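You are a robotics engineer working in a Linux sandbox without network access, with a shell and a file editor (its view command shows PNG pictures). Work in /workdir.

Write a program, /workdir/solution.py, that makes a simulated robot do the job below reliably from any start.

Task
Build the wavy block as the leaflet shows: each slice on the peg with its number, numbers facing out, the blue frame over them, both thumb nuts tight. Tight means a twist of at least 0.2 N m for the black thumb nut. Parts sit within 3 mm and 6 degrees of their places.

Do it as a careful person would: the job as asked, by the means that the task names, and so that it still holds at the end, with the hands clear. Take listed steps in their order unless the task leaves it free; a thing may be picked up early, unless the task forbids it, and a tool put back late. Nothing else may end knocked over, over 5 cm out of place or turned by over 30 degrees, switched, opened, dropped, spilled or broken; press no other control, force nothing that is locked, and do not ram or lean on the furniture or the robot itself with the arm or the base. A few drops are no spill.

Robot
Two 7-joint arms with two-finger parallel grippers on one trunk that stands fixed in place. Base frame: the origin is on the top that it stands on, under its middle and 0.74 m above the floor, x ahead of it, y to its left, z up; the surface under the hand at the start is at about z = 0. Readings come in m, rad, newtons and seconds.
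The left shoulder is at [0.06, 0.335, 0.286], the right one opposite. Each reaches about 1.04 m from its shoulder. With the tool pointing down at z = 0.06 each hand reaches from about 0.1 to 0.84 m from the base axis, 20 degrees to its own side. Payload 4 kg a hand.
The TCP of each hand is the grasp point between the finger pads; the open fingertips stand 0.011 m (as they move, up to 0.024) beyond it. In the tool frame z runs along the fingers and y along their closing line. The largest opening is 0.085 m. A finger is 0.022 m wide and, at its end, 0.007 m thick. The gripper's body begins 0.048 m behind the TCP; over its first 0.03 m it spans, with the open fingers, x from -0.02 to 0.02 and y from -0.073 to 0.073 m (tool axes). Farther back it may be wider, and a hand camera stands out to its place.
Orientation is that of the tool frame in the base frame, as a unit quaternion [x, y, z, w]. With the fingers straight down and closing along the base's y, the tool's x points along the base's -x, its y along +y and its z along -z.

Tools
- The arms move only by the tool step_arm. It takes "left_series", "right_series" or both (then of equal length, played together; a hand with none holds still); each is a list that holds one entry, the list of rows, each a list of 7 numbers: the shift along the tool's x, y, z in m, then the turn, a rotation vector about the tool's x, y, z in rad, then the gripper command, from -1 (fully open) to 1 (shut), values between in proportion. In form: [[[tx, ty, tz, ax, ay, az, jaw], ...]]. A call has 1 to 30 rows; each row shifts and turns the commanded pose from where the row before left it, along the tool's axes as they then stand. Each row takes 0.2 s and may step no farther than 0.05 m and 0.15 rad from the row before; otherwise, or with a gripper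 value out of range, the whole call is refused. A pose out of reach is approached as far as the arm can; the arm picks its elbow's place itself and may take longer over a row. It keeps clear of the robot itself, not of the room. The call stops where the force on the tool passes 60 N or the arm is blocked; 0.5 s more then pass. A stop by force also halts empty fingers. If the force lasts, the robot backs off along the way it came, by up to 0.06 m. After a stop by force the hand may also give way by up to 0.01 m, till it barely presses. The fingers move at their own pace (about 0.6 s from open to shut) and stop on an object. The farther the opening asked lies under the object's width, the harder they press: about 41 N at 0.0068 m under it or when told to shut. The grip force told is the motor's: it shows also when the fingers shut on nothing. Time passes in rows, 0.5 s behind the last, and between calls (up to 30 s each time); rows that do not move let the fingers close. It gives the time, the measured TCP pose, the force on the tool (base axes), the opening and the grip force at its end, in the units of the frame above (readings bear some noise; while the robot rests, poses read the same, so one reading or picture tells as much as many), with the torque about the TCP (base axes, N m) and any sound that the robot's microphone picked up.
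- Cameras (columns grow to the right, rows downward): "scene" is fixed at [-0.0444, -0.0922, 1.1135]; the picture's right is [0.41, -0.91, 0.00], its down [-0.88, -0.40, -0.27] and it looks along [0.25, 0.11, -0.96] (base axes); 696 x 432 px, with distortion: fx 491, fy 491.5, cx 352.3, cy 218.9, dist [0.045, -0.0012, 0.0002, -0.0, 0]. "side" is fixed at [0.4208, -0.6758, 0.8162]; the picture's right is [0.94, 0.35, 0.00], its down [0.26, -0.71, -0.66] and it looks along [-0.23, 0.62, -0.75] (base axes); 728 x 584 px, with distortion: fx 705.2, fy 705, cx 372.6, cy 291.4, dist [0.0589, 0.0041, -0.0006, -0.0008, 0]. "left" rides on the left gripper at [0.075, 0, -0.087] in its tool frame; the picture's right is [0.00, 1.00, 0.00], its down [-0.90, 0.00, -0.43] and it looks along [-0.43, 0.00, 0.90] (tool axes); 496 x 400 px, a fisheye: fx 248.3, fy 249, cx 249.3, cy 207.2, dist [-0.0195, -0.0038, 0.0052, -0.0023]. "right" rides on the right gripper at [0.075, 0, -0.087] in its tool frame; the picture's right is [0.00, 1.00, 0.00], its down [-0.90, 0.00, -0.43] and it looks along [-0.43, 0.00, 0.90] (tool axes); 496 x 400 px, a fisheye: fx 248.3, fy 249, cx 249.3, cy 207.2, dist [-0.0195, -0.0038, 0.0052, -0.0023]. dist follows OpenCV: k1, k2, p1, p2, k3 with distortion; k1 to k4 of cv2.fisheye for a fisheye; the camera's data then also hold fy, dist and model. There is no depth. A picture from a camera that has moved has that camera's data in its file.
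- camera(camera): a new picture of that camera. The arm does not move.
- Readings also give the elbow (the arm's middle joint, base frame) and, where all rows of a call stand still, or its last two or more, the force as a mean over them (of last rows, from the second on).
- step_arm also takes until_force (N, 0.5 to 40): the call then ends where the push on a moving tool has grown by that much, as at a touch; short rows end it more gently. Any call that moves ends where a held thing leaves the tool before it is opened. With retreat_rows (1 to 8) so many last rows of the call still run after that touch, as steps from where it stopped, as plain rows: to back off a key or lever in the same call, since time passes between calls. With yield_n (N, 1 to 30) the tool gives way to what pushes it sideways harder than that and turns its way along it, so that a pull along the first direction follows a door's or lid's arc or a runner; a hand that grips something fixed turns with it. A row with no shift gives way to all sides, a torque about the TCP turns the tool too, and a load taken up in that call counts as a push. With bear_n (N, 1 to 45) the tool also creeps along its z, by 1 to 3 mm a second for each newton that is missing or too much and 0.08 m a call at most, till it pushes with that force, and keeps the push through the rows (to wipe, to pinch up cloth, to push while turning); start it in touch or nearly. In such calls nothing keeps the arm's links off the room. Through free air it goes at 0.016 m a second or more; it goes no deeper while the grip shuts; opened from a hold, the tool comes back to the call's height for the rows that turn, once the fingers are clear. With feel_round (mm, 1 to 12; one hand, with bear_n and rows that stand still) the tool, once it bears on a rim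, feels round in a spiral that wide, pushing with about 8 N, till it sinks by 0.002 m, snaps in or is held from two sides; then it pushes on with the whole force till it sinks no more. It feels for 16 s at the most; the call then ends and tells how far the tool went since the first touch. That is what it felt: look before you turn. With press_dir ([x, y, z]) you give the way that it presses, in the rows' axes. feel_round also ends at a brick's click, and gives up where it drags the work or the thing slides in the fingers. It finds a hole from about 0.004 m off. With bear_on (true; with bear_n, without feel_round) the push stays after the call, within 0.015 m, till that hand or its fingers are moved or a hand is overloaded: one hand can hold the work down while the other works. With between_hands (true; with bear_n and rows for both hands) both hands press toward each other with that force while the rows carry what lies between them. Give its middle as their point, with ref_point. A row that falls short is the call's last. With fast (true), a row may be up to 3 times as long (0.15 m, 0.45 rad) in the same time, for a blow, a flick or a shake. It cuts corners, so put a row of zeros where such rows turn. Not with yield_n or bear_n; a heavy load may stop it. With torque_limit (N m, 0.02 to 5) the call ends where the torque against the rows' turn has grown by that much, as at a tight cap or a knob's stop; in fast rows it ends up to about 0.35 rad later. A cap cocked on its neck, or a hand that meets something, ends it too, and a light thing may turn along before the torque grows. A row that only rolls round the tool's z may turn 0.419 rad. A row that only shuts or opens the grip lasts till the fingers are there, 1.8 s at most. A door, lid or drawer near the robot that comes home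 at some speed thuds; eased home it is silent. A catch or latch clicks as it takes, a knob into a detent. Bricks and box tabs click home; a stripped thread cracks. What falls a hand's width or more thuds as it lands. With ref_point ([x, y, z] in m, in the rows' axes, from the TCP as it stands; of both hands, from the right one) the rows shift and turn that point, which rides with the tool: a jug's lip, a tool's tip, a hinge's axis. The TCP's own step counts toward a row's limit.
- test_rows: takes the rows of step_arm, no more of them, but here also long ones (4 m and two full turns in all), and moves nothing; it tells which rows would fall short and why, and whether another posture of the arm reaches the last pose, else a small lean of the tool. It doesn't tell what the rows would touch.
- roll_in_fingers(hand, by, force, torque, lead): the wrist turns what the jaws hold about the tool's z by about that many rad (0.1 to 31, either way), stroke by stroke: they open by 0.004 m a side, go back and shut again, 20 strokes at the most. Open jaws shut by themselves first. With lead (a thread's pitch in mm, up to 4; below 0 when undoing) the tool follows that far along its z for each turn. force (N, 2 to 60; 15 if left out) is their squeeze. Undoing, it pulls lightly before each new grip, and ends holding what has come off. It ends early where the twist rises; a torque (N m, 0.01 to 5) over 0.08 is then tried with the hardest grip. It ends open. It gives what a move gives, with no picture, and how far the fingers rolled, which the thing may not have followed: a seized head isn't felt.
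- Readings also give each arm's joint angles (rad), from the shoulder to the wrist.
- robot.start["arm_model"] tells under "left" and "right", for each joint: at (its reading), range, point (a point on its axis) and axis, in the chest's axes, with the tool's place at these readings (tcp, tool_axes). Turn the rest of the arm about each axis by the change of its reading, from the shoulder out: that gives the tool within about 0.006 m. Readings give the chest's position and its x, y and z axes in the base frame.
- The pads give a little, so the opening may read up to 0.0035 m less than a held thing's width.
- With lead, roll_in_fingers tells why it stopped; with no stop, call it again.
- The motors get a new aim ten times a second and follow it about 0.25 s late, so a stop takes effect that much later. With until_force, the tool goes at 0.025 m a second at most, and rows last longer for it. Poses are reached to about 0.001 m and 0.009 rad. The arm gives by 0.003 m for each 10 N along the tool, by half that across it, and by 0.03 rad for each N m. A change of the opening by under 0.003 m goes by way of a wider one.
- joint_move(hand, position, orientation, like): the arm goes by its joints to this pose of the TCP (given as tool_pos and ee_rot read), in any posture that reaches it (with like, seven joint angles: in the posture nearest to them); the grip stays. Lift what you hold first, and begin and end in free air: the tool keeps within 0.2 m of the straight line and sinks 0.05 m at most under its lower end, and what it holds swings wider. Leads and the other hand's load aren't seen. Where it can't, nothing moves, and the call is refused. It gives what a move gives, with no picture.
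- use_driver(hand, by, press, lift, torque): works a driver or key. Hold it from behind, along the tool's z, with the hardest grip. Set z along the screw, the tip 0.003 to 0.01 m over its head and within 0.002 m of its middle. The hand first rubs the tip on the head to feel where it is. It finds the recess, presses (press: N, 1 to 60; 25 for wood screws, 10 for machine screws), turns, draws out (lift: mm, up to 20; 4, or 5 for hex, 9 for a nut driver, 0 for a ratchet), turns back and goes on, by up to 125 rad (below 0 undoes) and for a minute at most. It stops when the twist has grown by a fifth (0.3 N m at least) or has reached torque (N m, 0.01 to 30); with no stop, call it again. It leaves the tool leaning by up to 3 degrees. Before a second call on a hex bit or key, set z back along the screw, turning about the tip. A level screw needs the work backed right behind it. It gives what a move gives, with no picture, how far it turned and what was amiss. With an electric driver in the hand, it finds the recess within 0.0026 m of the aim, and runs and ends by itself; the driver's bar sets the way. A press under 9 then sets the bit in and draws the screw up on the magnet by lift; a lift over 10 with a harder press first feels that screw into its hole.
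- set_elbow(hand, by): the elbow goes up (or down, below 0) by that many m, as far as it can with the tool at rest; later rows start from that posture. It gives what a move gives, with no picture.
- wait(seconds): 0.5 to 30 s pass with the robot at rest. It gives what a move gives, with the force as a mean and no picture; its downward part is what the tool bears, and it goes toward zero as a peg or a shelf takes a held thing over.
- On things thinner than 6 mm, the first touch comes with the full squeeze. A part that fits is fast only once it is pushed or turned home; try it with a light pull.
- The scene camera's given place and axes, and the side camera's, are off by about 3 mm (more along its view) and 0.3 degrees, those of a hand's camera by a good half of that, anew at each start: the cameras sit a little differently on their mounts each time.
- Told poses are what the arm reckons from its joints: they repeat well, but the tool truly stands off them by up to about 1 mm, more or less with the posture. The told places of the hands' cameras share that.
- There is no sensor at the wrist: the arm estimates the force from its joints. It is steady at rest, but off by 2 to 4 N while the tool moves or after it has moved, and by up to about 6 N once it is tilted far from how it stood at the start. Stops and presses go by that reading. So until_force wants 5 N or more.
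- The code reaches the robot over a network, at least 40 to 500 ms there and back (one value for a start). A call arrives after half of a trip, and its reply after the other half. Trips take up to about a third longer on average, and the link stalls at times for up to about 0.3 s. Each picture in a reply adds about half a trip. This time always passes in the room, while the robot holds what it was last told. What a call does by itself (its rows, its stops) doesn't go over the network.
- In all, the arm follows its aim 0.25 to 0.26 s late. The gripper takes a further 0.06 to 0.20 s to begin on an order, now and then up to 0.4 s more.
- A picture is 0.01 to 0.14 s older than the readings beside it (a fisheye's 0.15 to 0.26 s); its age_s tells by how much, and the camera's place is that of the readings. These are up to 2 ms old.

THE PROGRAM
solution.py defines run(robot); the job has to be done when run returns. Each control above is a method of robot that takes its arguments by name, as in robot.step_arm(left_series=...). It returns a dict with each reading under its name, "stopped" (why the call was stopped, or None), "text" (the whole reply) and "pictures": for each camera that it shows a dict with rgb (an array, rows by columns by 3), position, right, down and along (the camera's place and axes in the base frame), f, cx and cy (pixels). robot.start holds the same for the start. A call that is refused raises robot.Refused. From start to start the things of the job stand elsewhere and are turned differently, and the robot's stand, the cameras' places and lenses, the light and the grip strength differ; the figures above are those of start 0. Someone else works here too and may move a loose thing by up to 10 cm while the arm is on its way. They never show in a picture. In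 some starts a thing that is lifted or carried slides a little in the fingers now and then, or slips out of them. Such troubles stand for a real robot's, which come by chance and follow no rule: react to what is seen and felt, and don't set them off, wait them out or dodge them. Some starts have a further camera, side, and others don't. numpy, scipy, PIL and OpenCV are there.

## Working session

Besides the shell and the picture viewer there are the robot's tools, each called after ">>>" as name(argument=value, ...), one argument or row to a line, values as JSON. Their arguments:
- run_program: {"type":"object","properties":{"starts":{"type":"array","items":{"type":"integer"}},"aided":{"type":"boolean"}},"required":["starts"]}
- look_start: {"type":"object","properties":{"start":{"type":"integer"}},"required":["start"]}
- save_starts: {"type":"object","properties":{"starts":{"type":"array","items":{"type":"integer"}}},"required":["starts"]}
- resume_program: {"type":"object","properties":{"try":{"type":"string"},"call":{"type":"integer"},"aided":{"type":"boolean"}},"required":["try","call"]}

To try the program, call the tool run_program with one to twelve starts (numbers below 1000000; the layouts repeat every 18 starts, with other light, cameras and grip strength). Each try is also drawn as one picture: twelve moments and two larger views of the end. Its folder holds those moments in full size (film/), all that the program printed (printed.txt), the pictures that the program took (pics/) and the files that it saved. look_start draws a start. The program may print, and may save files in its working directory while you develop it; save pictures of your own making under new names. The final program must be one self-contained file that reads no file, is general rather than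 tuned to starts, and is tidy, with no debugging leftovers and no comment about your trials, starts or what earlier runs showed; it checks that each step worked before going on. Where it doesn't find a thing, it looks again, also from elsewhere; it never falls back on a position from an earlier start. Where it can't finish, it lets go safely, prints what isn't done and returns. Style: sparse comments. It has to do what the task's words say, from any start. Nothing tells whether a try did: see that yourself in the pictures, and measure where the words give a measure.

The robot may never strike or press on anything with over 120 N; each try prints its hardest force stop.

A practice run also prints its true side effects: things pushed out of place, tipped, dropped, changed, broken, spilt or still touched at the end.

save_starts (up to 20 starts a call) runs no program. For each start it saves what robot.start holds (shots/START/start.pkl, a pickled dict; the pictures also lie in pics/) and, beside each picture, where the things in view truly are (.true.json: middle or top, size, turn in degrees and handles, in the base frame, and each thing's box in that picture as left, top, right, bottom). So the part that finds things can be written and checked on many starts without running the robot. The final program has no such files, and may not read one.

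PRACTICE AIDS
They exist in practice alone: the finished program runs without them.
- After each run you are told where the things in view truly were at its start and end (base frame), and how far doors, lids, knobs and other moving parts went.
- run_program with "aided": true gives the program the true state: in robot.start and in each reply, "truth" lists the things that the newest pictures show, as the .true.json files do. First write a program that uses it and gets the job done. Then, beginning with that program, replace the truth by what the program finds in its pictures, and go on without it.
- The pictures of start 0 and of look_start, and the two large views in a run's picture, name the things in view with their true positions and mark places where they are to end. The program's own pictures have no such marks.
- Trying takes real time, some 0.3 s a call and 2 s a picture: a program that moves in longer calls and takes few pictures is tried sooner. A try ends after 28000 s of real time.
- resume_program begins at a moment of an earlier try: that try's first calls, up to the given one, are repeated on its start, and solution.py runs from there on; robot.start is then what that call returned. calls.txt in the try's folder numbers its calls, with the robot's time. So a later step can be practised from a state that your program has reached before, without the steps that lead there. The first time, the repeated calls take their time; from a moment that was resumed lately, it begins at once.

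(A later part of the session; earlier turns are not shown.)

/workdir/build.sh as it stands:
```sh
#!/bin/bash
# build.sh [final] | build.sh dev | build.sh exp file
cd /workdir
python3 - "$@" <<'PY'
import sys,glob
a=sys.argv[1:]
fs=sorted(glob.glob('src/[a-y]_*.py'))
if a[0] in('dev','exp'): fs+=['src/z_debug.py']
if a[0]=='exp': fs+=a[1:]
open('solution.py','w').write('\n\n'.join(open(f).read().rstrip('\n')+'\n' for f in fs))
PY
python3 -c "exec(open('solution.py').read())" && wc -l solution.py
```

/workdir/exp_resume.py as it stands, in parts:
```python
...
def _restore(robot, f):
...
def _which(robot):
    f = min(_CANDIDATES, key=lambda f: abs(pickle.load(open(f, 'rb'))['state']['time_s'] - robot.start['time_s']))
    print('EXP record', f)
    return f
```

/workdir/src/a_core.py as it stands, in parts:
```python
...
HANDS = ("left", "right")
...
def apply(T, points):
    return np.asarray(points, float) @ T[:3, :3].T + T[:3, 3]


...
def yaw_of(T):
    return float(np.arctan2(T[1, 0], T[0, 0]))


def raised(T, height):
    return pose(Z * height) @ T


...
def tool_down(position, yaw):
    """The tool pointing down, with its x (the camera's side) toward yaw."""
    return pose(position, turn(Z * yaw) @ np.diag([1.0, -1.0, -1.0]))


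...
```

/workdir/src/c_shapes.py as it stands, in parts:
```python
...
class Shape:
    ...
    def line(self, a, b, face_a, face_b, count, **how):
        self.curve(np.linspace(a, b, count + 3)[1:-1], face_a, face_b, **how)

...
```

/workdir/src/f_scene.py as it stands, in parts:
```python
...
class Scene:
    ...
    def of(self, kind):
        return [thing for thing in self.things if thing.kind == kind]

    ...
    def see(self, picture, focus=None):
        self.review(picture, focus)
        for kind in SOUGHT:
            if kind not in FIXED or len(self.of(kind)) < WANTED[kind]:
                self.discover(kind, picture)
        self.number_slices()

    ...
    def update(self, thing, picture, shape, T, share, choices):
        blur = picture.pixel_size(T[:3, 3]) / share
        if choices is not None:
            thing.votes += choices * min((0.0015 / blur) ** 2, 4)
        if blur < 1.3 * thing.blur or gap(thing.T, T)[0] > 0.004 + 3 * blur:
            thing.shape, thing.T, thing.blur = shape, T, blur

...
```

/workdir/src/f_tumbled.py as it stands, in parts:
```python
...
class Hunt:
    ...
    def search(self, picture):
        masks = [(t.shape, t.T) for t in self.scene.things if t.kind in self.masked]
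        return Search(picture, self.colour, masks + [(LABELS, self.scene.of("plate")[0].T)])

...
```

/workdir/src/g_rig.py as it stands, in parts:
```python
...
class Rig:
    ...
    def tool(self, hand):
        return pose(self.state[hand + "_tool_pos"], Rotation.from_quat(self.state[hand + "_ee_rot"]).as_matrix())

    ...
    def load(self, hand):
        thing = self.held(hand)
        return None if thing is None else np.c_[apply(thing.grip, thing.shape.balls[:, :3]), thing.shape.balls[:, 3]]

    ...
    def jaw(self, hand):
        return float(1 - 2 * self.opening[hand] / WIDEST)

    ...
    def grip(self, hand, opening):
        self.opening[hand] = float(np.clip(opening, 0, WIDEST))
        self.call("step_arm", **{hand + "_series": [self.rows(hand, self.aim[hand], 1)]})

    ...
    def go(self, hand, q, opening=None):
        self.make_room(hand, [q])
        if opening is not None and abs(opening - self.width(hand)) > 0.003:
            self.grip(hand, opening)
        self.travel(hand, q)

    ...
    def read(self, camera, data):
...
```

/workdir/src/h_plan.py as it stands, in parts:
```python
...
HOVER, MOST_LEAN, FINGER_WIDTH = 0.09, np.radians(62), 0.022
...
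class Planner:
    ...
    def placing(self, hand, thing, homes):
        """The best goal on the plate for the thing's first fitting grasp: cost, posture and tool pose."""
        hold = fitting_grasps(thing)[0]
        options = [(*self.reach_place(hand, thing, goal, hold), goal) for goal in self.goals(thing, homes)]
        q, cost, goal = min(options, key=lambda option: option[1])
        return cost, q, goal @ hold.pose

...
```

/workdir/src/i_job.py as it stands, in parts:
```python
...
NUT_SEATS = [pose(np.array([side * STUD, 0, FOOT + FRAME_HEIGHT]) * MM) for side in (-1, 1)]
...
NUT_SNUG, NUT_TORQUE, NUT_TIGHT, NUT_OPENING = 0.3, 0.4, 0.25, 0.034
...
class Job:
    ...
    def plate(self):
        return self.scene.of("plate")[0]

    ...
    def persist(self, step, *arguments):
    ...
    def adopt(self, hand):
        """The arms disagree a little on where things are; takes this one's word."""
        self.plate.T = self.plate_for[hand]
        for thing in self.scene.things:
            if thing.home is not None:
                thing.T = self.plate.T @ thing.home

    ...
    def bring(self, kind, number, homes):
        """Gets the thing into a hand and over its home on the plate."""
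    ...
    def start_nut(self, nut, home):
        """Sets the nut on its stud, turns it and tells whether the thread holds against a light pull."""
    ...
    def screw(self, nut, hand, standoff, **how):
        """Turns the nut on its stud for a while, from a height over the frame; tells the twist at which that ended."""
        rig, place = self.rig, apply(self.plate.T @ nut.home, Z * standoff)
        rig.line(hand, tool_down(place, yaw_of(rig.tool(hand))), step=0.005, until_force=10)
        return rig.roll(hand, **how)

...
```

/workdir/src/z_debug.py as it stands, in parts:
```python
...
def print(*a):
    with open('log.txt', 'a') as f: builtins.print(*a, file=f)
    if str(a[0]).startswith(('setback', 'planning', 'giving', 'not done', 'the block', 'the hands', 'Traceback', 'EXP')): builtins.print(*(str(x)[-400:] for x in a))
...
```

```bash
cd /workdir; grep -h "EXP" runs/019_*/log.txt runs/02[0-4]_*/log.txt | cut -c1-330; grep -h "NUT HEIGHT" runs/025_*/log.txt runs/028_*/log.txt | sort | uniq -c
```

```text
EXP resumed at 273 624.0 781.8
EXP 0 moments 0.04 0.03 -0.01 0.08 turned 0.218 z 0.065 stopped in row 5 (left hand): the torque grew by the amount asked; the commanded pose is now the measured one
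EXP 1 moments -0.09 -0.02 -0.16 -0.14 turned 0.432 z 0.0642 stopped in row 10 (left hand): the torque grew by the amount asked; the commanded pose is now the measured one
EXP 2 moments -0.22 -0.21 -0.16 -0.04 turned 0.327 z 0.064 stopped in row 4 (left hand): the torque grew by the amount asked; the commanded pose is now the measured one
EXP 3 moments -0.05 0.01 0.22 0.18 turned 0.21 z 0.0619 stopped in row 6 (left hand): the torque grew by the amount asked; the commanded pose is now the measured one
EXP 4 moments -0.01 0.01 0.22 0.05 turned 1.098 z 0.0622 None
EXP 5 moments 0.11 0.14 -0.02 0.23 turned 0.628 z 0.063 stopped in row 23 (left hand): the torque grew by the amount asked; the commanded pose is now the measured one
EXP resumed at 294 870.7 870.9
EXP right jaw 0.2 turned 0.35 M 0.01 -0.03 -0.03 -0.04 -0.01 -0.10 -0.07 -0.09 -0.11 -0.10 -0.11 -0.10 -0.11 -0.06 -0.07 -0.09 -0.01 -0.09 -0.09 -0.04 -0.03 -0.03 -0.01 -0.04 -0.06 0.02 0.00 -0.11 -0.08 -0.08
EXP right jaw 1.0 turned 0.588 M 0.08 0.17 0.17 0.21 0.07 0.09 0.10 0.09 0.16 0.23 0.26 0.21 0.26 0.26 0.24 0.20 0.15 0.12 0.16 0.16 0.13 0.16 0.24 0.26 0.33 0.24 0.29 0.26 0.23 0.20 0.20 0.19 0.21 0.19 0.17 0.07 0.09 0.06 0.12 0.05 0.10 0.04 0.07 -0.05 0.01 0.02 0.02 0.01 0.04 0.01
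EXP right jaw 0.2 turned 0.345 M -0.12 -0.07 -0.05 -0.11 -0.16 -0.15 -0.11 -0.08 -0.03 0.02 0.01 -0.04 -0.06 -0.06 -0.06 -0.04 -0.01 0.03 -0.05 -0.09 -0.08 -0.16 -0.13 -0.12 -0.09 -0.05 0.01 0.02 -0.04 -0.09
EXP nut at [0.2904 0.1734] base -0.062 std 0.039 by tens [0.2  0.26 0.3  0.2  0.09]
EXP right jaw 0.2 turned 0.352 M -0.05 -0.07 -0.09 -0.08 -0.08 -0.10 -0.10 -0.09 -0.10 -0.11 -0.14 -0.17 -0.17 -0.19 -0.20 -0.13 -0.09 -0.11 -0.03 -0.01 0.01 0.01 0.05 0.03 -0.03 -0.05 -0.09 -0.08 -0.02 -0.04
EXP right jaw 1.0 turned 0.586 M 0.10 0.15 0.10 0.15 0.16 0.22 0.17 0.15 0.17 0.12 0.11 0.10 0.05 0.08 -0.01 -0.13 -0.02 -0.01 -0.19 -0.01 0.04 0.05 0.05 0.04 0.15 0.22 0.20 0.24 0.27 0.24 0.32 0.31 0.25 0.15 0.19 0.15 0.24 0.21 0.03 0.09 0.21 0.13 0.18 0.08 0.08 0.12 -0.01 0.13 0.15 0.16
EXP right jaw 0.2 turned 0.354 M -0.12 -0.08 -0.03 -0.04 -0.02 -0.01 -0.01 -0.05 -0.04 -0.08 -0.02 0.02 -0.06 -0.05 -0.02 -0.09 -0.11 -0.11 -0.11 -0.11 -0.13 -0.10 -0.10 -0.09 -0.12 -0.13 -0.09 -0.05 -0.08 -0.08
EXP nut at [ 0.2902 -0.0548] base -0.075 std 0.062 by tens [0.22 0.07 0.23 0.27 0.2 ]
EXP resumed at 294 870.7 870.9
EXP right {'by': 3, 'force': 60, 'torque': 1.5} None 3.002 2 None 907.3 0.0645
EXP right {'by': 3, 'force': 60, 'torque': 1.5} None 3.002 3 None 927.1 0.0635
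EXP right {'by': 3, 'force': 60, 'torque': 1.5} None 3.002 2 None 958.4 0.0645
EXP right {'by': 3, 'force': 60, 'torque': 1.5} None 3.002 2 None 968.6 0.0646
EXP resumed at 312 973.1 992.8
EXP right 0.031 z 0.0667 0.0657 base -0.13 mean 0.186 by sixes [0.11 0.31 0.28 0.25 0.21 0.12 0.06 0.08 0.21] w 0.0252 0.026
EXP right 0.027 z 0.0624 0.062 base -0.12 mean 0.131 by sixes [ 0.17  0.17  0.07  0.1   0.26  0.18  0.14  0.1  -0.01] w 0.0252 0.026
EXP right 0.029 z 0.064 0.0647 base -0.08 mean 0.149 by sixes [ 0.34  0.24  0.25  0.1   0.05 -0.03  0.04  0.33  0.08] w 0.0252 0.026
EXP right 0.033 z 0.0674 0.0678 base -0.10 mean 0.041 by sixes [-0.04 -0.03  0.05  0.11  0.05  0.1   0.09  0.08 -0.04] w 0.0252 0.026
EXP right 0.026 z 0.06 0.06 base -0.15 mean 0.238 by sixes [0.24 0.23 0.21 0.04 0.16 0.32 0.33 0.33 0.26] w 0.0252 0.026
EXP record /workdir/runs/018_start41/p092.pkl
EXP resumed at 262 498.9 498.9
EXP undo left [ 0.2908 -0.0536] base -0.11 -0.23 by fours [-0.15 -0.18 -0.15 -0.24 -0.4  -0.24 -0.22 -0.15 -0.09 -0.12]
EXP undo left [0.2912 0.1746] base -0.18 -0.21 by fours [-0.06 -0.18 -0.1   0.08 -0.2  -0.26 -0.19 -0.1  -0.13 -0.14]
EXP record /workdir/runs/018_start30/p090.pkl
EXP resumed at 243 525.1 525.5
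EXP undo left [ 0.29   -0.0249] base 0.07 0.02 by fours [-0.27 -0.19 -0.1  -0.08 -0.03 -0.04 -0.08 -0.39 -0.41 -0.38]
EXP undo left [ 0.2894 -0.2531] base 0.06 -0.00 by fours [-0.11 -0.18 -0.13 -0.21 -0.22 -0.2  -0.16 -0.23 -0.17 -0.08]
      2 NUT HEIGHT -0.5
      3 NUT HEIGHT 0.0
     15 NUT HEIGHT 0.5
     14 NUT HEIGHT 1.0
     11 NUT HEIGHT 1.5
      4 NUT HEIGHT 2.0
```

```bash
cd /workdir; cat > t60.py <<'E'
import pickle,glob
for d in sorted(glob.glob('runs/025_*')+glob.glob('runs/028_*')):
    g={'left':[], 'right':[]}
    for f in sorted(glob.glob(d+'/p*.pkl'))[::3]:
        r=pickle.load(open(f,'rb'))
        for h in g:
            v=r['state'][h+'_grasp_force']
            if v>10: g[h].append(v)
    print(d,{h:(round(min(v),1),round(max(v),1)) if v else None for h,v in g.items()})
E
python3 t60.py
```

```text
runs/025_start42 {'left': (39.3, 40.4), 'right': (38.9, 40.1)}
runs/025_start43 {'left': (34.1, 35.2), 'right': (34.0, 34.9)}
runs/025_start44 {'left': (31.4, 32.2), 'right': (31.3, 32.0)}
runs/025_start45 {'left': (26.9, 28.7), 'right': (28.2, 28.2)}
runs/025_start46 {'left': (43.7, 45.2), 'right': (44.2, 44.8)}
runs/025_start47 {'left': (35.4, 35.7), 'right': (35.1, 36.0)}
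runs/025_start48 {'left': (20.4, 21.0), 'right': (19.9, 21.1)}
runs/025_start49 {'left': (20.7, 21.2), 'right': (20.7, 21.4)}
runs/025_start50 {'left': (40.2, 41.1), 'right': (40.5, 41.1)}
runs/025_start51 {'left': (42.6, 43.2), 'right': (42.7, 43.2)}
runs/025_start52 {'left': (34.5, 34.9), 'right': (34.7, 35.3)}
runs/025_start53 {'left': (21.5, 22.1), 'right': (21.2, 22.0)}
runs/028_start66 {'left': (28.0, 29.4), 'right': (28.0, 29.1)}
runs/028_start67 {'left': (38.5, 38.9), 'right': (37.9, 39.2)}
runs/028_start68 {'left': (44.3, 44.9), 'right': (44.5, 45.1)}
runs/028_start69 {'left': (43.4, 44.0), 'right': (43.3, 44.0)}
runs/028_start70 {'left': (40.2, 41.3), 'right': (39.9, 40.8)}
runs/028_start71 {'left': (34.5, 35.1), 'right': (34.1, 35.1)}
runs/028_start72 {'left': (38.2, 39.0), 'right': (38.4, 39.2)}
runs/028_start73 {'left': (38.9, 40.0), 'right': (39.0, 40.2)}
runs/028_start74 {'left': (28.7, 29.3), 'right': (28.4, 29.0)}
runs/028_start75 {'left': (20.5, 21.0), 'right': (20.4, 21.0)}
runs/028_start76 {'left': (33.0, 34.2), 'right': (33.4, 33.9)}
runs/028_start77 {'left': (39.4, 39.7), 'right': (39.4, 40.1)}
```

```bash
cd /workdir; sed -i "s#glob.glob('runs/025_\*')+glob.glob('runs/028_\*')#glob.glob('runs/018_*')#" t60.py; python3 t60.py; grep -n "NUT\b\|def nut\|NUT =" src/c_shapes.py; sed -n 1,171p src/c_shapes.py | grep -n -i -A12 "nut"
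```

```text
runs/018_start30 {'left': (42.4, 43.2), 'right': (42.1, 43.2)}
runs/018_start31 {'left': (29.6, 30.2), 'right': (29.3, 30.2)}
runs/018_start32 {'left': (31.3, 32.2), 'right': (31.3, 32.2)}
runs/018_start33 {'left': (30.4, 30.9), 'right': (30.6, 31.1)}
runs/018_start34 {'left': (38.2, 39.1), 'right': (38.5, 39.1)}
runs/018_start35 {'left': (42.3, 42.9), 'right': (42.5, 43.5)}
runs/018_start36 {'left': (41.7, 43.2), 'right': (42.3, 43.3)}
runs/018_start37 {'left': (27.4, 28.2), 'right': (27.4, 28.2)}
runs/018_start38 {'left': (23.6, 24.5), 'right': (23.0, 24.3)}
runs/018_start39 {'left': (42.3, 43.0), 'right': (42.3, 43.5)}
runs/018_start40 {'left': (33.2, 34.1), 'right': (33.5, 34.0)}
runs/018_start41 {'left': (22.4, 22.8), 'right': (22.4, 23.0)}
110:def nut_shape():
168:PLATE, LABELS, FRAME, NUT, LEAFLET = plate_shape(), labels_shape(), frame_shape(), nut_shape(), leaflet_shape()
4:FRAME_HEIGHT, NUT_HEIGHT, NUT_RADIUS, NUT_HOLE, NUT_BOSS, BOSS_RADIUS = 13.6, 15.0, 12.8, 3.3, 5.0, 7.0
5-# Height of each slice's top at its left edge, middle and right edge: on the numbered end, then on the far end.
6-SLICE_TOPS = {1: ((50.2, 45.5, 41.7), (47.0, 43.1, 40.9)), 2: ((41.5, 40.4, 41.9), (41.0, 41.7, 44.8)),
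7-              3: ((42.2, 46.6, 52.0), (45.0, 50.3, 57.0)), 4: ((52.5, 58.0, 62.0), (57.8, 64.2, 68.3)),
8-              5: ((62.2, 63.6, 62.5), (68.4, 69.7, 68.1)), 6: ((62.3, 59.2, 55.1), (67.9, 63.6, 58.1)),
9-              7: ((54.8, 51.2, 49.4), (57.6, 52.6, 48.9)), 8: ((49.3, 50.0, 53.3), (48.6, 47.6, 49.7))}
10-
11-
12-class Shape:
13-    """Points along a part's edges, with the faces that meet there, and the boxes that make up its bulk."""
14-
15-    def __init__(self, colour, margin, anchor):
16-        """The search for it steps by the margin and starts from the anchor, a point that shows its colour."""
--
110:def nut_shape():
111-    s = Shape("dull", 3, (0, 0, 10))
112:    s.ring((0, 0, NUT_HEIGHT), NUT_RADIUS - 0.2, Z, count=36)
113:    s.ring((0, 0, NUT_HEIGHT), NUT_HOLE, Z, outward=-1, count=12, outer=False)
114:    s.ring((0, 0, NUT_BOSS), NUT_RADIUS - 0.2, -Z, count=36, weight=0.5)
115-    s.ring((0, 0, 0), BOSS_RADIUS, -Z, outer=False)
116:    s.ring((0, 0, 0), NUT_HOLE - 0.3, -Z, outward=-1, count=12, outer=False)
117:    s.solid((-5, -5, 0), (5, 5, NUT_BOSS))
118-    for a, b in ((11.4, 4.7), (8.7, 8.7), (4.7, 11.4)):
119:        s.solid((-a, -b, NUT_BOSS), (a, b, NUT_HEIGHT))
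120:    return s.done([((-12.5, -12.5, 0), (12.5, 12.5, NUT_HEIGHT))])
121-
122-
123-def slice_shape(number):
124-    """Origin in the middle of the bottom, x toward the next slice, the number on the side of -y."""
125-    s = Shape("pale", 4, (0, 0, 25))
126-    x = np.linspace(-9, 9, 8)
127-    curves = [np.polyfit([-9, 0, 9], heights, 2) for heights in SLICE_TOPS[number]]
128-    tops = {-1: np.polyval(curves[0], x), 1: np.polyval(curves[1], x)}
129-    rise = (tops[1] - tops[-1]) / 52
130-    for j in (-1, 1):
131-        slope = np.diff(tops[j]) / np.diff(x)
132-        s.curve(np.c_[x, np.full(8, j * 26), tops[j]], np.c_[-slope, -rise[1:], np.ones(7)], j * Y)
--
168:PLATE, LABELS, FRAME, NUT, LEAFLET = plate_shape(), labels_shape(), frame_shape(), nut_shape(), leaflet_shape()
169-SLICES = {number: slice_shape(number) for number in SLICE_TOPS}
170-LEAFLET_LEAN = pose((0, 0, 0.002), turn(X * 1.09))
171-BEHIND_LEAFLET = np.array([[(-220, -10, -180), (220, 297, 0)]]) * MM
```

```bash
cd /workdir; ls runs/028_start75/pics | tail -12; python3 -c "
from PIL import Image
import glob
fs=sorted(glob.glob('runs/028_start75/pics/*right*.png'))
ims=[Image.open(f).crop((170,170,330,330)).resize((480,480),Image.LANCZOS) for f in (fs[-6],fs[-5],fs[-2])]
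o=Image.new('RGB',(1440,480))
for i,m in enumerate(ims): o.paste(m,(480*i,0))
o.save('v/nut75.png')"
```

```text
355_right.json
355_right.png
357_right.json
357_right.png
362_right.json
362_right.png
364_right.json
364_right.png
376_right.json
376_right.png
391_right.json
391_right.png
```

View /workdir/v/nut75.png

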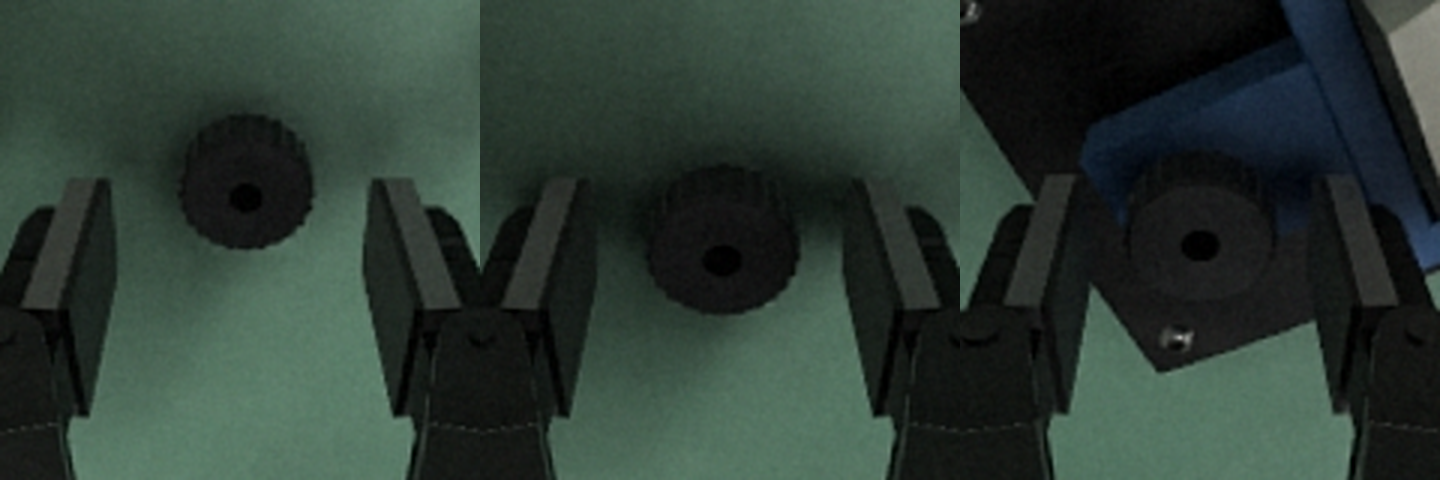

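```bash
cd /workdir; tail -3 runs/028_start75/calls.txt; tail -3 runs/028_start68/calls.txt; ls runs/028_start75/p*.pkl | tail -1; ls runs/028_start68/p*.pkl | tail -1
cat > exp12.py <<'E'
_CANDIDATES = [sorted(glob.glob(f'/workdir/runs/028_start{s}/p*.pkl'))[-1] for s in (75, 68)]
def _truth(rig, hand, nut):
    r = rig.robot.camera(camera=hand)
    ts = r['truth']; ts = ts['things'] if isinstance(ts, dict) else ts
    ts = [t for t in ts if 'nut' in t['name'] and np.linalg.norm(np.array(t['centre'][:2]) - nut.T[:2, 3]) < 0.02]
    return ts[0] if ts else {'yaw': None}
def _trace(rig, hand, jaw, n, step):
    robot = rig.robot
    M = []
    for i in range(n):
        r = robot.step_arm(**{hand + '_series': [[[0, 0, 0, 0, 0, step, jaw]]]})
        rig.state.update(r); M.append(r[hand + '_moment'][2])
    rig.aim[hand] = rig.tool(hand)
    return np.array(M)
def run(robot):
    job = _restore(robot, _which(robot)); rig = job.rig
    nuts = sorted(job.scene.of('nut'), key=lambda t: min(np.linalg.norm(rig.tool(h)[:2, 3] - t.T[:2, 3]) for h in HANDS))
    for k, nut in enumerate(nuts):
        placings = {hand: job.planner.placing(hand, nut, [nut.home]) for hand in HANDS}
        hand = min(HANDS, key=lambda h: placings[h][0]); job.adopt(hand)
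        q = placings[hand][1].copy(); q[6] += 1.6 * rig.arms[hand].signs[6]
        rig.go(hand, q, NUT_OPENING)
        print('EXP nut', hand, _truth(rig, hand, nut))
        for standoff in (0.0275, 0.0275, 0.026, 0.026, 0.0245, 0.0245, 0.029):
            t = job.screw(nut, hand, standoff, by=4, force=60, torque=1.5)
            print('EXP roll', standoff, t, rig.state['stopped'], 'z', rig.tool(hand)[2, 3], 'yaw', _truth(rig, hand, nut)['yaw'])
        rig.line(hand, raised(rig.aim[hand], HOVER)); rig.go(hand, q, NUT_OPENING)
        rig.line(hand, tool_down(apply(job.plate.T @ nut.home, Z * 0.027), yaw_of(rig.tool(hand))), step=0.005, until_force=10)
        base = _trace(rig, hand, rig.jaw(hand), 16, -0.012)[4:].mean()
        robot.step_arm(**{hand + '_series': [[[0, 0, 0, 0, 0, 0, 1.0]]]})
        out = []
        for i in range(14):
            M = _trace(rig, hand, 1.0, 6, -0.015)
            out.append((M.mean(), _truth(rig, hand, nut)['yaw']))
        robot.step_arm(**{hand + '_series': [[[0, 0, 0, 0, 0, 0, rig.jaw(hand)]]]})
        after = _trace(rig, hand, rig.jaw(hand), 16, -0.012)[4:].mean()
        print('EXP undo base %.2f %.2f' % (base, after), ' '.join('%.2f@%s' % (m - (base + after) / 2, y) for m, y in out))
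        rig.line(hand, raised(rig.aim[hand], HOVER))
E
./build.sh exp exp_resume.py exp12.py
```

```text
345 1227.7 s step_arm
346 1228.5 s step_arm
347 1229.9 s step_arm
333 1103.3 s step_arm
334 1104.3 s step_arm
335 1105.8 s step_arm
runs/028_start75/p107.pkl
runs/028_start68/p106.pkl
2302 solution.py
```

>>> resume_program(
  try="028_start75",
  call=347,
  aided=true,
)

```text
start 75: the program ran to its end; ended at 1803 s after 321 calls; force stops 0; side effects: none; picture: runs/029_start75/film.png
truly, at the start (base frame, m): block slice middle [0.408, -0.348, 0.026], turned -130.0 degrees; block slice middle [0.186, 0.343, 0.022], turned -140.0 degrees; block slice middle [0.167, -0.024, 0.029], turned -153.0 degrees; block slice middle [0.366, 0.319, 0.034], turned -81.0 degrees; block slice middle [0.577, -0.192, 0.035], turned -24.0 degrees; block slice middle [0.294, -0.239, 0.034], turned -91.0 degrees; block slice middle [0.277, 0.27, 0.029], turned 155.0 degrees; block slice middle [0.435, 0.152, 0.027], turned -97.0 degrees; blue clamp frame middle [0.399, -0.038, 0.007], turned -82.0 degrees; black thumb nut middle [0.391, 0.261, 0.008], turned -150.0 degrees; black thumb nut middle [0.255, -0.194, 0.008], turned -171.0 degrees; leaflet middle [0.607, 0.078, 0.133], turned -95.0 degrees; filament spool middle [0.605, -0.41, 0.033], turned 90.0 degrees
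truly, at the end (base frame, m): block slice middle [0.29, 0.125, 0.038], turned -90.0 degrees; block slice middle [0.29, 0.107, 0.034], turned -90.0 degrees; block slice middle [0.29, 0.088, 0.041], turned -90.0 degrees; block slice middle [0.29, 0.07, 0.046], turned -91.0 degrees; block slice middle [0.29, 0.051, 0.047], turned -91.0 degrees; block slice middle [0.29, 0.032, 0.046], turned -91.0 degrees; block slice middle [0.29, 0.014, 0.041], turned -90.0 degrees; block slice middle [0.29, -0.005, 0.039], turned -90.0 degrees; blue clamp frame middle [0.29, 0.06, 0.027], turned -90.0 degrees; black thumb nut middle [0.29, 0.174, 0.042], turned -143.0 degrees; black thumb nut middle [0.29, -0.054, 0.041], turned 38.0 degrees; leaflet middle [0.607, 0.078, 0.133], turned -95.0 degrees
EXP record /workdir/runs/028_start75/p107.pkl
EXP resumed at 340 1176.5 1200.7
EXP nut right {'name': 'black thumb nut', 'centre': [0.29, 0.174, 0.042], 'size': [0.026, 0.026, 0.015], 'yaw': -168.0, 'tilt': 0, 'foot_top_z': [0.034, 0.049]}
EXP roll 0.0275 0.0 None z 0.0618 yaw -169.0
EXP roll 0.0275 0.0 None z 0.0617 yaw -171.0
EXP roll 0.026 0.0 None z 0.0586 yaw -178.0
EXP roll 0.026 0.0 None z 0.0584 yaw 180.0
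EXP roll 0.0245 0.0 None z 0.0585 yaw 179.0
EXP roll 0.0245 0.0 None z 0.0583 yaw 177.0
EXP roll 0.029 0.0 None z 0.0632 yaw 176.0
EXP undo base 0.05 0.02 -0.19@179.0 -0.09@-177.0 -0.11@-173.0 -0.17@-168.0 -0.22@-163.0 -0.24@-159.0 -0.23@-155.0 -0.20@-152.0 -0.18@-150.0 -0.18@-148.0 -0.12@-147.0 -0.17@-146.0 -0.15@-146.0 -0.16@-144.0
EXP nut right {'name': 'black thumb nut', 'centre': [0.29, -0.054, 0.041], 'size': [0.026, 0.026, 0.015], 'yaw': 32.0, 'tilt': 0, 'foot_top_z': [0.033, 0.048]}
EXP roll 0.0275 0.0 None z 0.062 yaw 32.0
EXP roll 0.0275 0.0 None z 0.0627 yaw 32.0
EXP roll 0.026 0.0 None z 0.0602 yaw 32.0
EXP roll 0.026 0.0 None z 0.0602 yaw 32.0
EXP roll 0.0245 0.0 None z 0.0586 yaw 32.0
EXP roll 0.0245 0.0 None z 0.0574 yaw 32.0
EXP roll 0.029 0.0 None z 0.0632 yaw 32.0
EXP undo base 0.09 0.07 -0.07@32.0 -0.23@33.0 -0.32@34.0 -0.24@34.0 -0.15@35.0 -0.19@35.0 -0.06@35.0 -0.16@35.0 -0.24@36.0 -0.23@37.0 -0.16@38.0 -0.15@38.0 -0.15@38.0 -0.10@38.0
```

```bash
cd /workdir; cat > exp13.py <<'E'
_CANDIDATES = [sorted(glob.glob(f'/workdir/runs/028_start{s}/p*.pkl'))[-1] for s in (75, 68)]
def _truth(rig, hand, nut):
    r = rig.robot.camera(camera=hand)
    ts = r['truth']; ts = ts['things'] if isinstance(ts, dict) else ts
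    _truth.all = [(t['name'][-5:], t['centre'], t['yaw'], t['tilt'], t['foot_top_z']) for t in ts if 'nut' in t['name'] or 'frame' in t['name']]
    ts = [t for t in ts if 'nut' in t['name'] and np.linalg.norm(np.array(t['centre'][:2]) - nut.T[:2, 3]) < 0.02]
    return ts[0] if ts else {'yaw': None}
def _trace(rig, hand, jaw, n, step):
    robot = rig.robot
    M = []
    for i in range(n):
        r = robot.step_arm(**{hand + '_series': [[[0, 0, 0, 0, 0, step, jaw]]]})
        rig.state.update(r); M.append(r[hand + '_moment'][2])
    rig.aim[hand] = rig.tool(hand)
    return np.array(M)
def run(robot):
    job = _restore(robot, _which(robot)); rig = job.rig
    nuts = sorted(job.scene.of('nut'), key=lambda t: min(np.linalg.norm(rig.tool(h)[:2, 3] - t.T[:2, 3]) for h in HANDS))
    for k, nut in enumerate(nuts):
        placings = {hand: job.planner.placing(hand, nut, [nut.home]) for hand in HANDS}
        hand = min(HANDS, key=lambda h: placings[h][0]); job.adopt(hand)
        q = placings[hand][1].copy(); q[6] = 2.3 * rig.arms[hand].signs[6]
        rig.go(hand, q, NUT_OPENING)
        _truth(rig, hand, nut); print('EXP nut', hand, _truth.all)
        for step, n, count in ((-0.035, 10, 12), (0.035, 10, 14)):
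            rig.line(hand, tool_down(apply(job.plate.T @ nut.home, Z * 0.027), yaw_of(rig.tool(hand))), step=0.005, until_force=10)
            base = _trace(rig, hand, rig.jaw(hand), 16, step / 3)[4:].mean()
            robot.step_arm(**{hand + '_series': [[[0, 0, 0, 0, 0, 0, 1.0]]]})
            out = []
            for i in range(count):
                M = _trace(rig, hand, 1.0, n, step)
                out.append((M.mean(), _truth(rig, hand, nut)['yaw']))
                if step > 0 and M.mean() - base > 0.45: break
            robot.step_arm(**{hand + '_series': [[[0, 0, 0, 0, 0, 0, rig.jaw(hand)]]]})
            after = _trace(rig, hand, rig.jaw(hand), 16, step / 3)[4:].mean()
            print('EXP', step, 'base %.2f %.2f' % (base, after), ' '.join('%.2f@%s' % (m - (base + after) / 2, y) for m, y in out))
            print('EXP', _truth.all)
        rig.line(hand, raised(rig.aim[hand], HOVER))
E
./build.sh exp exp_resume.py exp13.py
```

```text
2302 solution.py
```

>>> resume_program(
  try="028_start68",
  call=335,
  aided=true,
)

```text
start 68: the program ran to its end; ended at 1851 s after 688 calls; force stops 0; side effects: none; picture: runs/030_start68/film.png
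truly, at the start (base frame, m): block slice middle [0.283, -0.339, 0.026], turned -152.0 degrees; block slice middle [0.352, 0.339, 0.022], turned -55.0 degrees; block slice middle [0.226, -0.167, 0.029], turned -112.0 degrees; block slice middle [0.286, 0.237, 0.034], turned -44.0 degrees; block slice middle [0.477, -0.226, 0.035], turned -17.0 degrees; block slice middle [0.278, -0.225, 0.034], turned -109.0 degrees; block slice middle [0.041, 0.237, 0.029], turned 69.0 degrees; block slice middle [0.108, 0.122, 0.027], turned 156.0 degrees; blue clamp frame middle [0.376, 0.044, 0.007], turned -89.0 degrees; black thumb nut middle [0.428, 0.204, 0.008], turned 5.0 degrees; black thumb nut middle [0.377, -0.276, 0.008], turned -47.0 degrees; filament spool middle [0.555, -0.46, 0.033], turned 90.0 degrees; leaflet middle [0.556, 0.093, 0.133], turned -90.0 degrees
truly, at the end (base frame, m): block slice middle [0.24, 0.075, 0.038], turned -90.0 degrees; block slice middle [0.24, 0.056, 0.034], turned -90.0 degrees; block slice middle [0.24, 0.038, 0.041], turned -90.0 degrees; block slice middle [0.24, 0.02, 0.046], turned -90.0 degrees; block slice middle [0.24, 0.001, 0.047], turned -90.0 degrees; block slice middle [0.24, -0.018, 0.046], turned -90.0 degrees; block slice middle [0.24, -0.036, 0.041], turned -90.0 degrees; block slice middle [0.24, -0.055, 0.039], turned -90.0 degrees; blue clamp frame middle [0.241, 0.011, 0.027], turned -90.0 degrees; black thumb nut middle [0.24, 0.124, 0.042], turned -71.0 degrees; black thumb nut middle [0.24, -0.104, 0.041], turned 138.0 degrees; filament spool middle [0.555, -0.46, 0.033], turned 90.0 degrees; leaflet middle [0.556, 0.093, 0.133], turned -90.0 degrees
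EXP record /workdir/runs/028_start68/p106.pkl
EXP resumed at 328 1041.8 1105.8
EXP nut right [('frame', [0.241, 0.011, 0.027], -90.0, 0, [0.019, 0.034]), ('b nut', [0.24, 0.124, 0.042], -98.0, 0, [0.034, 0.049]), ('b nut', [0.24, -0.104, 0.041], 122.0, 0, [0.033, 0.048])]
EXP -0.035 base -0.04 0.05 -0.32@-82.0 -0.38@-63.0 -0.42@-44.0 -0.38@-27.0 -0.30@-8.0 -0.20@10.0 -0.29@27.0 -0.32@39.0 -0.24@53.0 -0.30@72.0 -0.29@92.0 -0.21@111.0
EXP [('frame', [0.24, 0.011, 0.027], -90.0, 0, [0.019, 0.035]), ('b nut', [0.24, 0.124, 0.042], 111.0, 0, [0.035, 0.05]), ('b nut', [0.24, -0.104, 0.041], 123.0, 0, [0.033, 0.048])]
EXP 0.035 base -0.10 -0.08 0.18@93.0 0.37@74.0 0.28@55.0 0.31@36.0 0.35@16.0 0.36@-2.0 0.34@-21.0 0.33@-40.0 0.34@-51.0 0.37@-54.0 0.51@-71.0
EXP [('frame', [0.241, 0.011, 0.027], -90.0, 0, [0.019, 0.034]), ('b nut', [0.24, 0.124, 0.042], -71.0, 0, [0.034, 0.049]), ('b nut', [0.24, -0.104, 0.041], 123.0, 0, [0.033, 0.048])]
EXP nut left [('frame', [0.241, 0.011, 0.027], -90.0, 0, [0.019, 0.034]), ('b nut', [0.24, 0.124, 0.042], -71.0, 0, [0.034, 0.049]), ('b nut', [0.24, -0.104, 0.041], 123.0, 0, [0.033, 0.048])]
EXP -0.035 base -0.01 -0.06 -0.22@124.0 -0.22@126.0 -0.28@127.0 -0.40@129.0 -0.13@131.0 -0.22@132.0 -0.29@134.0 -0.13@135.0 -0.26@138.0 -0.12@140.0 -0.10@141.0 -0.37@144.0
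EXP [('frame', [0.24, 0.011, 0.027], -90.0, 0, [0.019, 0.034]), ('b nut', [0.24, 0.124, 0.042], -71.0, 0, [0.034, 0.049]), ('b nut', [0.24, -0.104, 0.041], 144.0, 0, [0.033, 0.049])]
EXP 0.035 base -0.03 0.09 0.27@143.0 0.24@143.0 0.34@142.0 0.16@142.0 0.26@142.0 0.37@141.0 0.19@141.0 0.27@141.0 0.31@140.0 0.26@140.0 0.31@139.0 0.29@139.0 0.15@139.0 0.24@138.0
EXP [('frame', [0.241, 0.011, 0.027], -90.0, 0, [0.019, 0.034]), ('b nut', [0.24, 0.124, 0.042], -71.0, 0, [0.034, 0.049]), ('b nut', [0.24, -0.104, 0.041], 138.0, 0, [0.033, 0.049])]
```

```bash
cd /workdir; sed -n 1,4p src/c_shapes.py; sed -n '/^def plate_shape/,/^def nut_shape/p' src/c_shapes.py
cat > exp14.py <<'E'
def _truth(rig, hand):
    r = rig.robot.camera(camera=hand)
    ts = r['truth']; ts = ts['things'] if isinstance(ts, dict) else ts
    return [(t['name'][-3:], t['centre'], t['yaw'], t['foot_top_z']) for t in ts if t['centre'][2] > 0.015 and ('nut' in t['name'] or 'frame' in t['name'])]
def run(robot):
    job = Job(robot); rig = job.rig
    for camera in ("scene", *HANDS):
        job.scene.see(rig.read(camera, rig.state["pictures"][camera]))
    job.search(lambda: job.scene.of("plate") and job.scene.of("leaflet"))
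    for hand in HANDS:
        job.persist(job.calibrate, hand)
    nut, home = job.bring("nut", None, NUT_SEATS)
    hand = nut.hand
    print('EXP started', job.start_nut(nut, home))
    nut.hand, nut.home, nut.T = None, home, job.plate.T @ home
    rig.grip(hand, NUT_OPENING)
    print('EXP', _truth(rig, hand))
    total, standoff = 0, 0.031
    for by in (12, 12, 8, 4, 4, 6, 10):
        t = job.screw(nut, hand, standoff, by=by, force=20, torque=0.3, lead=1.0)
        total += rig.state['fingers rolled']
        print('EXP', round(total, 2), rig.state['stopped'], _truth(rig, hand))
        if total > 36: standoff = 0.029
        if t: break
    rig.line(hand, raised(rig.aim[hand], HOVER))
E
./build.sh exp exp14.py
```

```text
# ---------------------------------------------------------------- the parts, in mm in their own frames

PITCH, STUD, STUD_TOP, PEG_TOP, FOOT, PLATE_TOP = 18.6, 114.1, 30.0, 8.4, 8.0, 11.5
FRAME_HEIGHT, NUT_HEIGHT, NUT_RADIUS, NUT_HOLE, NUT_BOSS, BOSS_RADIUS = 13.6, 15.0, 12.8, 3.3, 5.0, 7.0
def plate_shape():
    """Origin in the middle of the top, x toward peg 8, the labels on the side of -y."""
    s = Shape("dark", 11, (0, -20, 0))
    s.outline((-155.1, -60.1), (155.1, 60.1), 0, Z, (40, 16), weight=0.5)
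    s.outline((-155.1, -60.1), (155.1, 60.1), -10.6, None, (30, 12), weight=0.25)
    s.solid((-155, -60, -PLATE_TOP), (155, 60, 0))
    for x in (np.arange(8) - 3.5) * PITCH:
        for sides, weight in (((0, 2), 1.0), ((1, 3), 0.5)):
            s.outline((x - 7.45, -56.55), (x + 7.45, -41.5), 0.8, Z, (4, 3), sides=sides, weight=weight,
                      polarity=1, outer=False)
        s.outline((x - 3.5, 1.4), (x + 3.5, 14.6), PEG_TOP, Z, (2, 4), weight=0.4, outer=False)
        s.solid((x - 3.5, 1.4, 0), (x + 3.5, 14.6, PEG_TOP))
    for x in (-STUD, STUD):
        s.ring((x, 0, 7.75), 8.9, Z, outer=False)
        s.solid((x - 3, -3, 0), (x + 3, 3, STUD_TOP))
        s.solid((x - 6.3, -6.3, 0), (x + 6.3, 6.3, 7.7))
    return s.done()


def labels_shape():
    s = Shape("pale", 4, (0, -49, 0))
    s.outline((-73, -57), (73, -41), 0.8, Z, (8, 2))
    s.solid((-73, -57, 0), (73, -41, 1))
    return s.done()


def frame_shape():
    s = Shape("blue", 4, (0, 32, 7))
    for z, face, weight in ((FRAME_HEIGHT, Z, 1.0), (0.3, -Z, 0.5)):
        s.outline((-85.1, -37.8), (85.1, 37.8), z, face, (30, 0), sides=(0, 2), weight=weight)
        s.outline((-75.6, -27.2), (75.6, 27.2), z, face, (26, 10), outward=-1, weight=weight)
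        for k in (-1, 1):
            s.line((k * 130, -16, z), (k * 130, 16, z), face, k * X, 8, weight=weight)
            s.ring((k * STUD, 0, z), 3.6, face, outward=-1, count=12, weight=float(z > 1), outer=False)
            for j in (-1, 1):
                s.line((k * 85.1, j * 16, z), (k * 85.1, j * 37.8, z), face, k * X, 5, weight=weight)
                s.line((k * 85.1, j * 16, z), (k * 130, j * 16, z), face, j * Y, 8, weight=weight)
    for k in (-1, 1):
        for a, b in (((-85.1, k * 27.2), (85.1, k * 37.8)), ((k * 75.6, -37.8), (k * 85.1, 37.8)),
                     ((k * 84, -16), (k * 130, 16))):
            s.solid((*np.minimum(a, b), 0.3), (*np.maximum(a, b), FRAME_HEIGHT))
    return s.done()


def nut_shape():
2250 solution.py
```

>>> run_program(
  starts=[0],
  aided=true,
)

```text
start 0: the program ran to its end; ended at 290 s after 57 calls; force stops 0; side effects: none; picture: runs/031_start0/film.png
truly, at the start (base frame, m): block slice middle [0.488, -0.202, 0.026], turned 75.0 degrees; block slice middle [0.113, 0.08, 0.022], turned -122.0 degrees; block slice middle [0.194, -0.174, 0.029], turned 64.0 degrees; block slice middle [0.347, 0.303, 0.034], turned -67.0 degrees; block slice middle [0.435, -0.287, 0.035], turned 168.0 degrees; block slice middle [0.281, -0.225, 0.034], turned -123.0 degrees; block slice middle [0.334, 0.42, 0.029], turned -28.0 degrees; block slice middle [0.202, 0.449, 0.027], turned 51.0 degrees; blue clamp frame middle [0.423, 0.06, 0.007], turned -88.0 degrees; black thumb nut middle [0.199, 0.213, 0.008], turned -46.0 degrees; black thumb nut middle [0.176, -0.241, 0.008], turned -80.0 degrees; leaflet middle [0.583, 0.048, 0.133], turned -90.0 degrees; filament spool middle [0.605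, -0.41, 0.033], turned 90.0 degrees
truly, at the end (base frame, m): block slice middle [0.488, -0.202, 0.026], turned 75.0 degrees; block slice middle [0.113, 0.08, 0.022], turned -122.0 degrees; block slice middle [0.194, -0.174, 0.029], turned 64.0 degrees; block slice middle [0.347, 0.303, 0.034], turned -67.0 degrees; block slice middle [0.435, -0.287, 0.035], turned 168.0 degrees; block slice middle [0.281, -0.225, 0.034], turned -123.0 degrees; block slice middle [0.334, 0.42, 0.029], turned -28.0 degrees; block slice middle [0.202, 0.449, 0.027], turned 51.0 degrees; blue clamp frame middle [0.423, 0.06, 0.007], turned -88.0 degrees; black thumb nut middle [0.199, 0.213, 0.008], turned -46.0 degrees; black thumb nut middle [0.29, -0.054, 0.041], turned -20.0 degrees; leaflet middle [0.583, 0.048, 0.133], turned -90.0 degrees
EXP started True
EXP [('nut', [0.29, -0.054, 0.047], 102.0, [0.039, 0.054])]
EXP 12.01 None [('nut', [0.29, -0.054, 0.045], 134.0, [0.037, 0.052])]
EXP 24.02 None [('nut', [0.29, -0.054, 0.043], 168.0, [0.035, 0.05])]
EXP 32.01 None [('nut', [0.29, -0.054, 0.042], 70.0, [0.034, 0.049])]
EXP 33.25 the twist at the wrist rose to the torque asked for [('nut', [0.29, -0.054, 0.041], -20.0, [0.034, 0.049])]
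```

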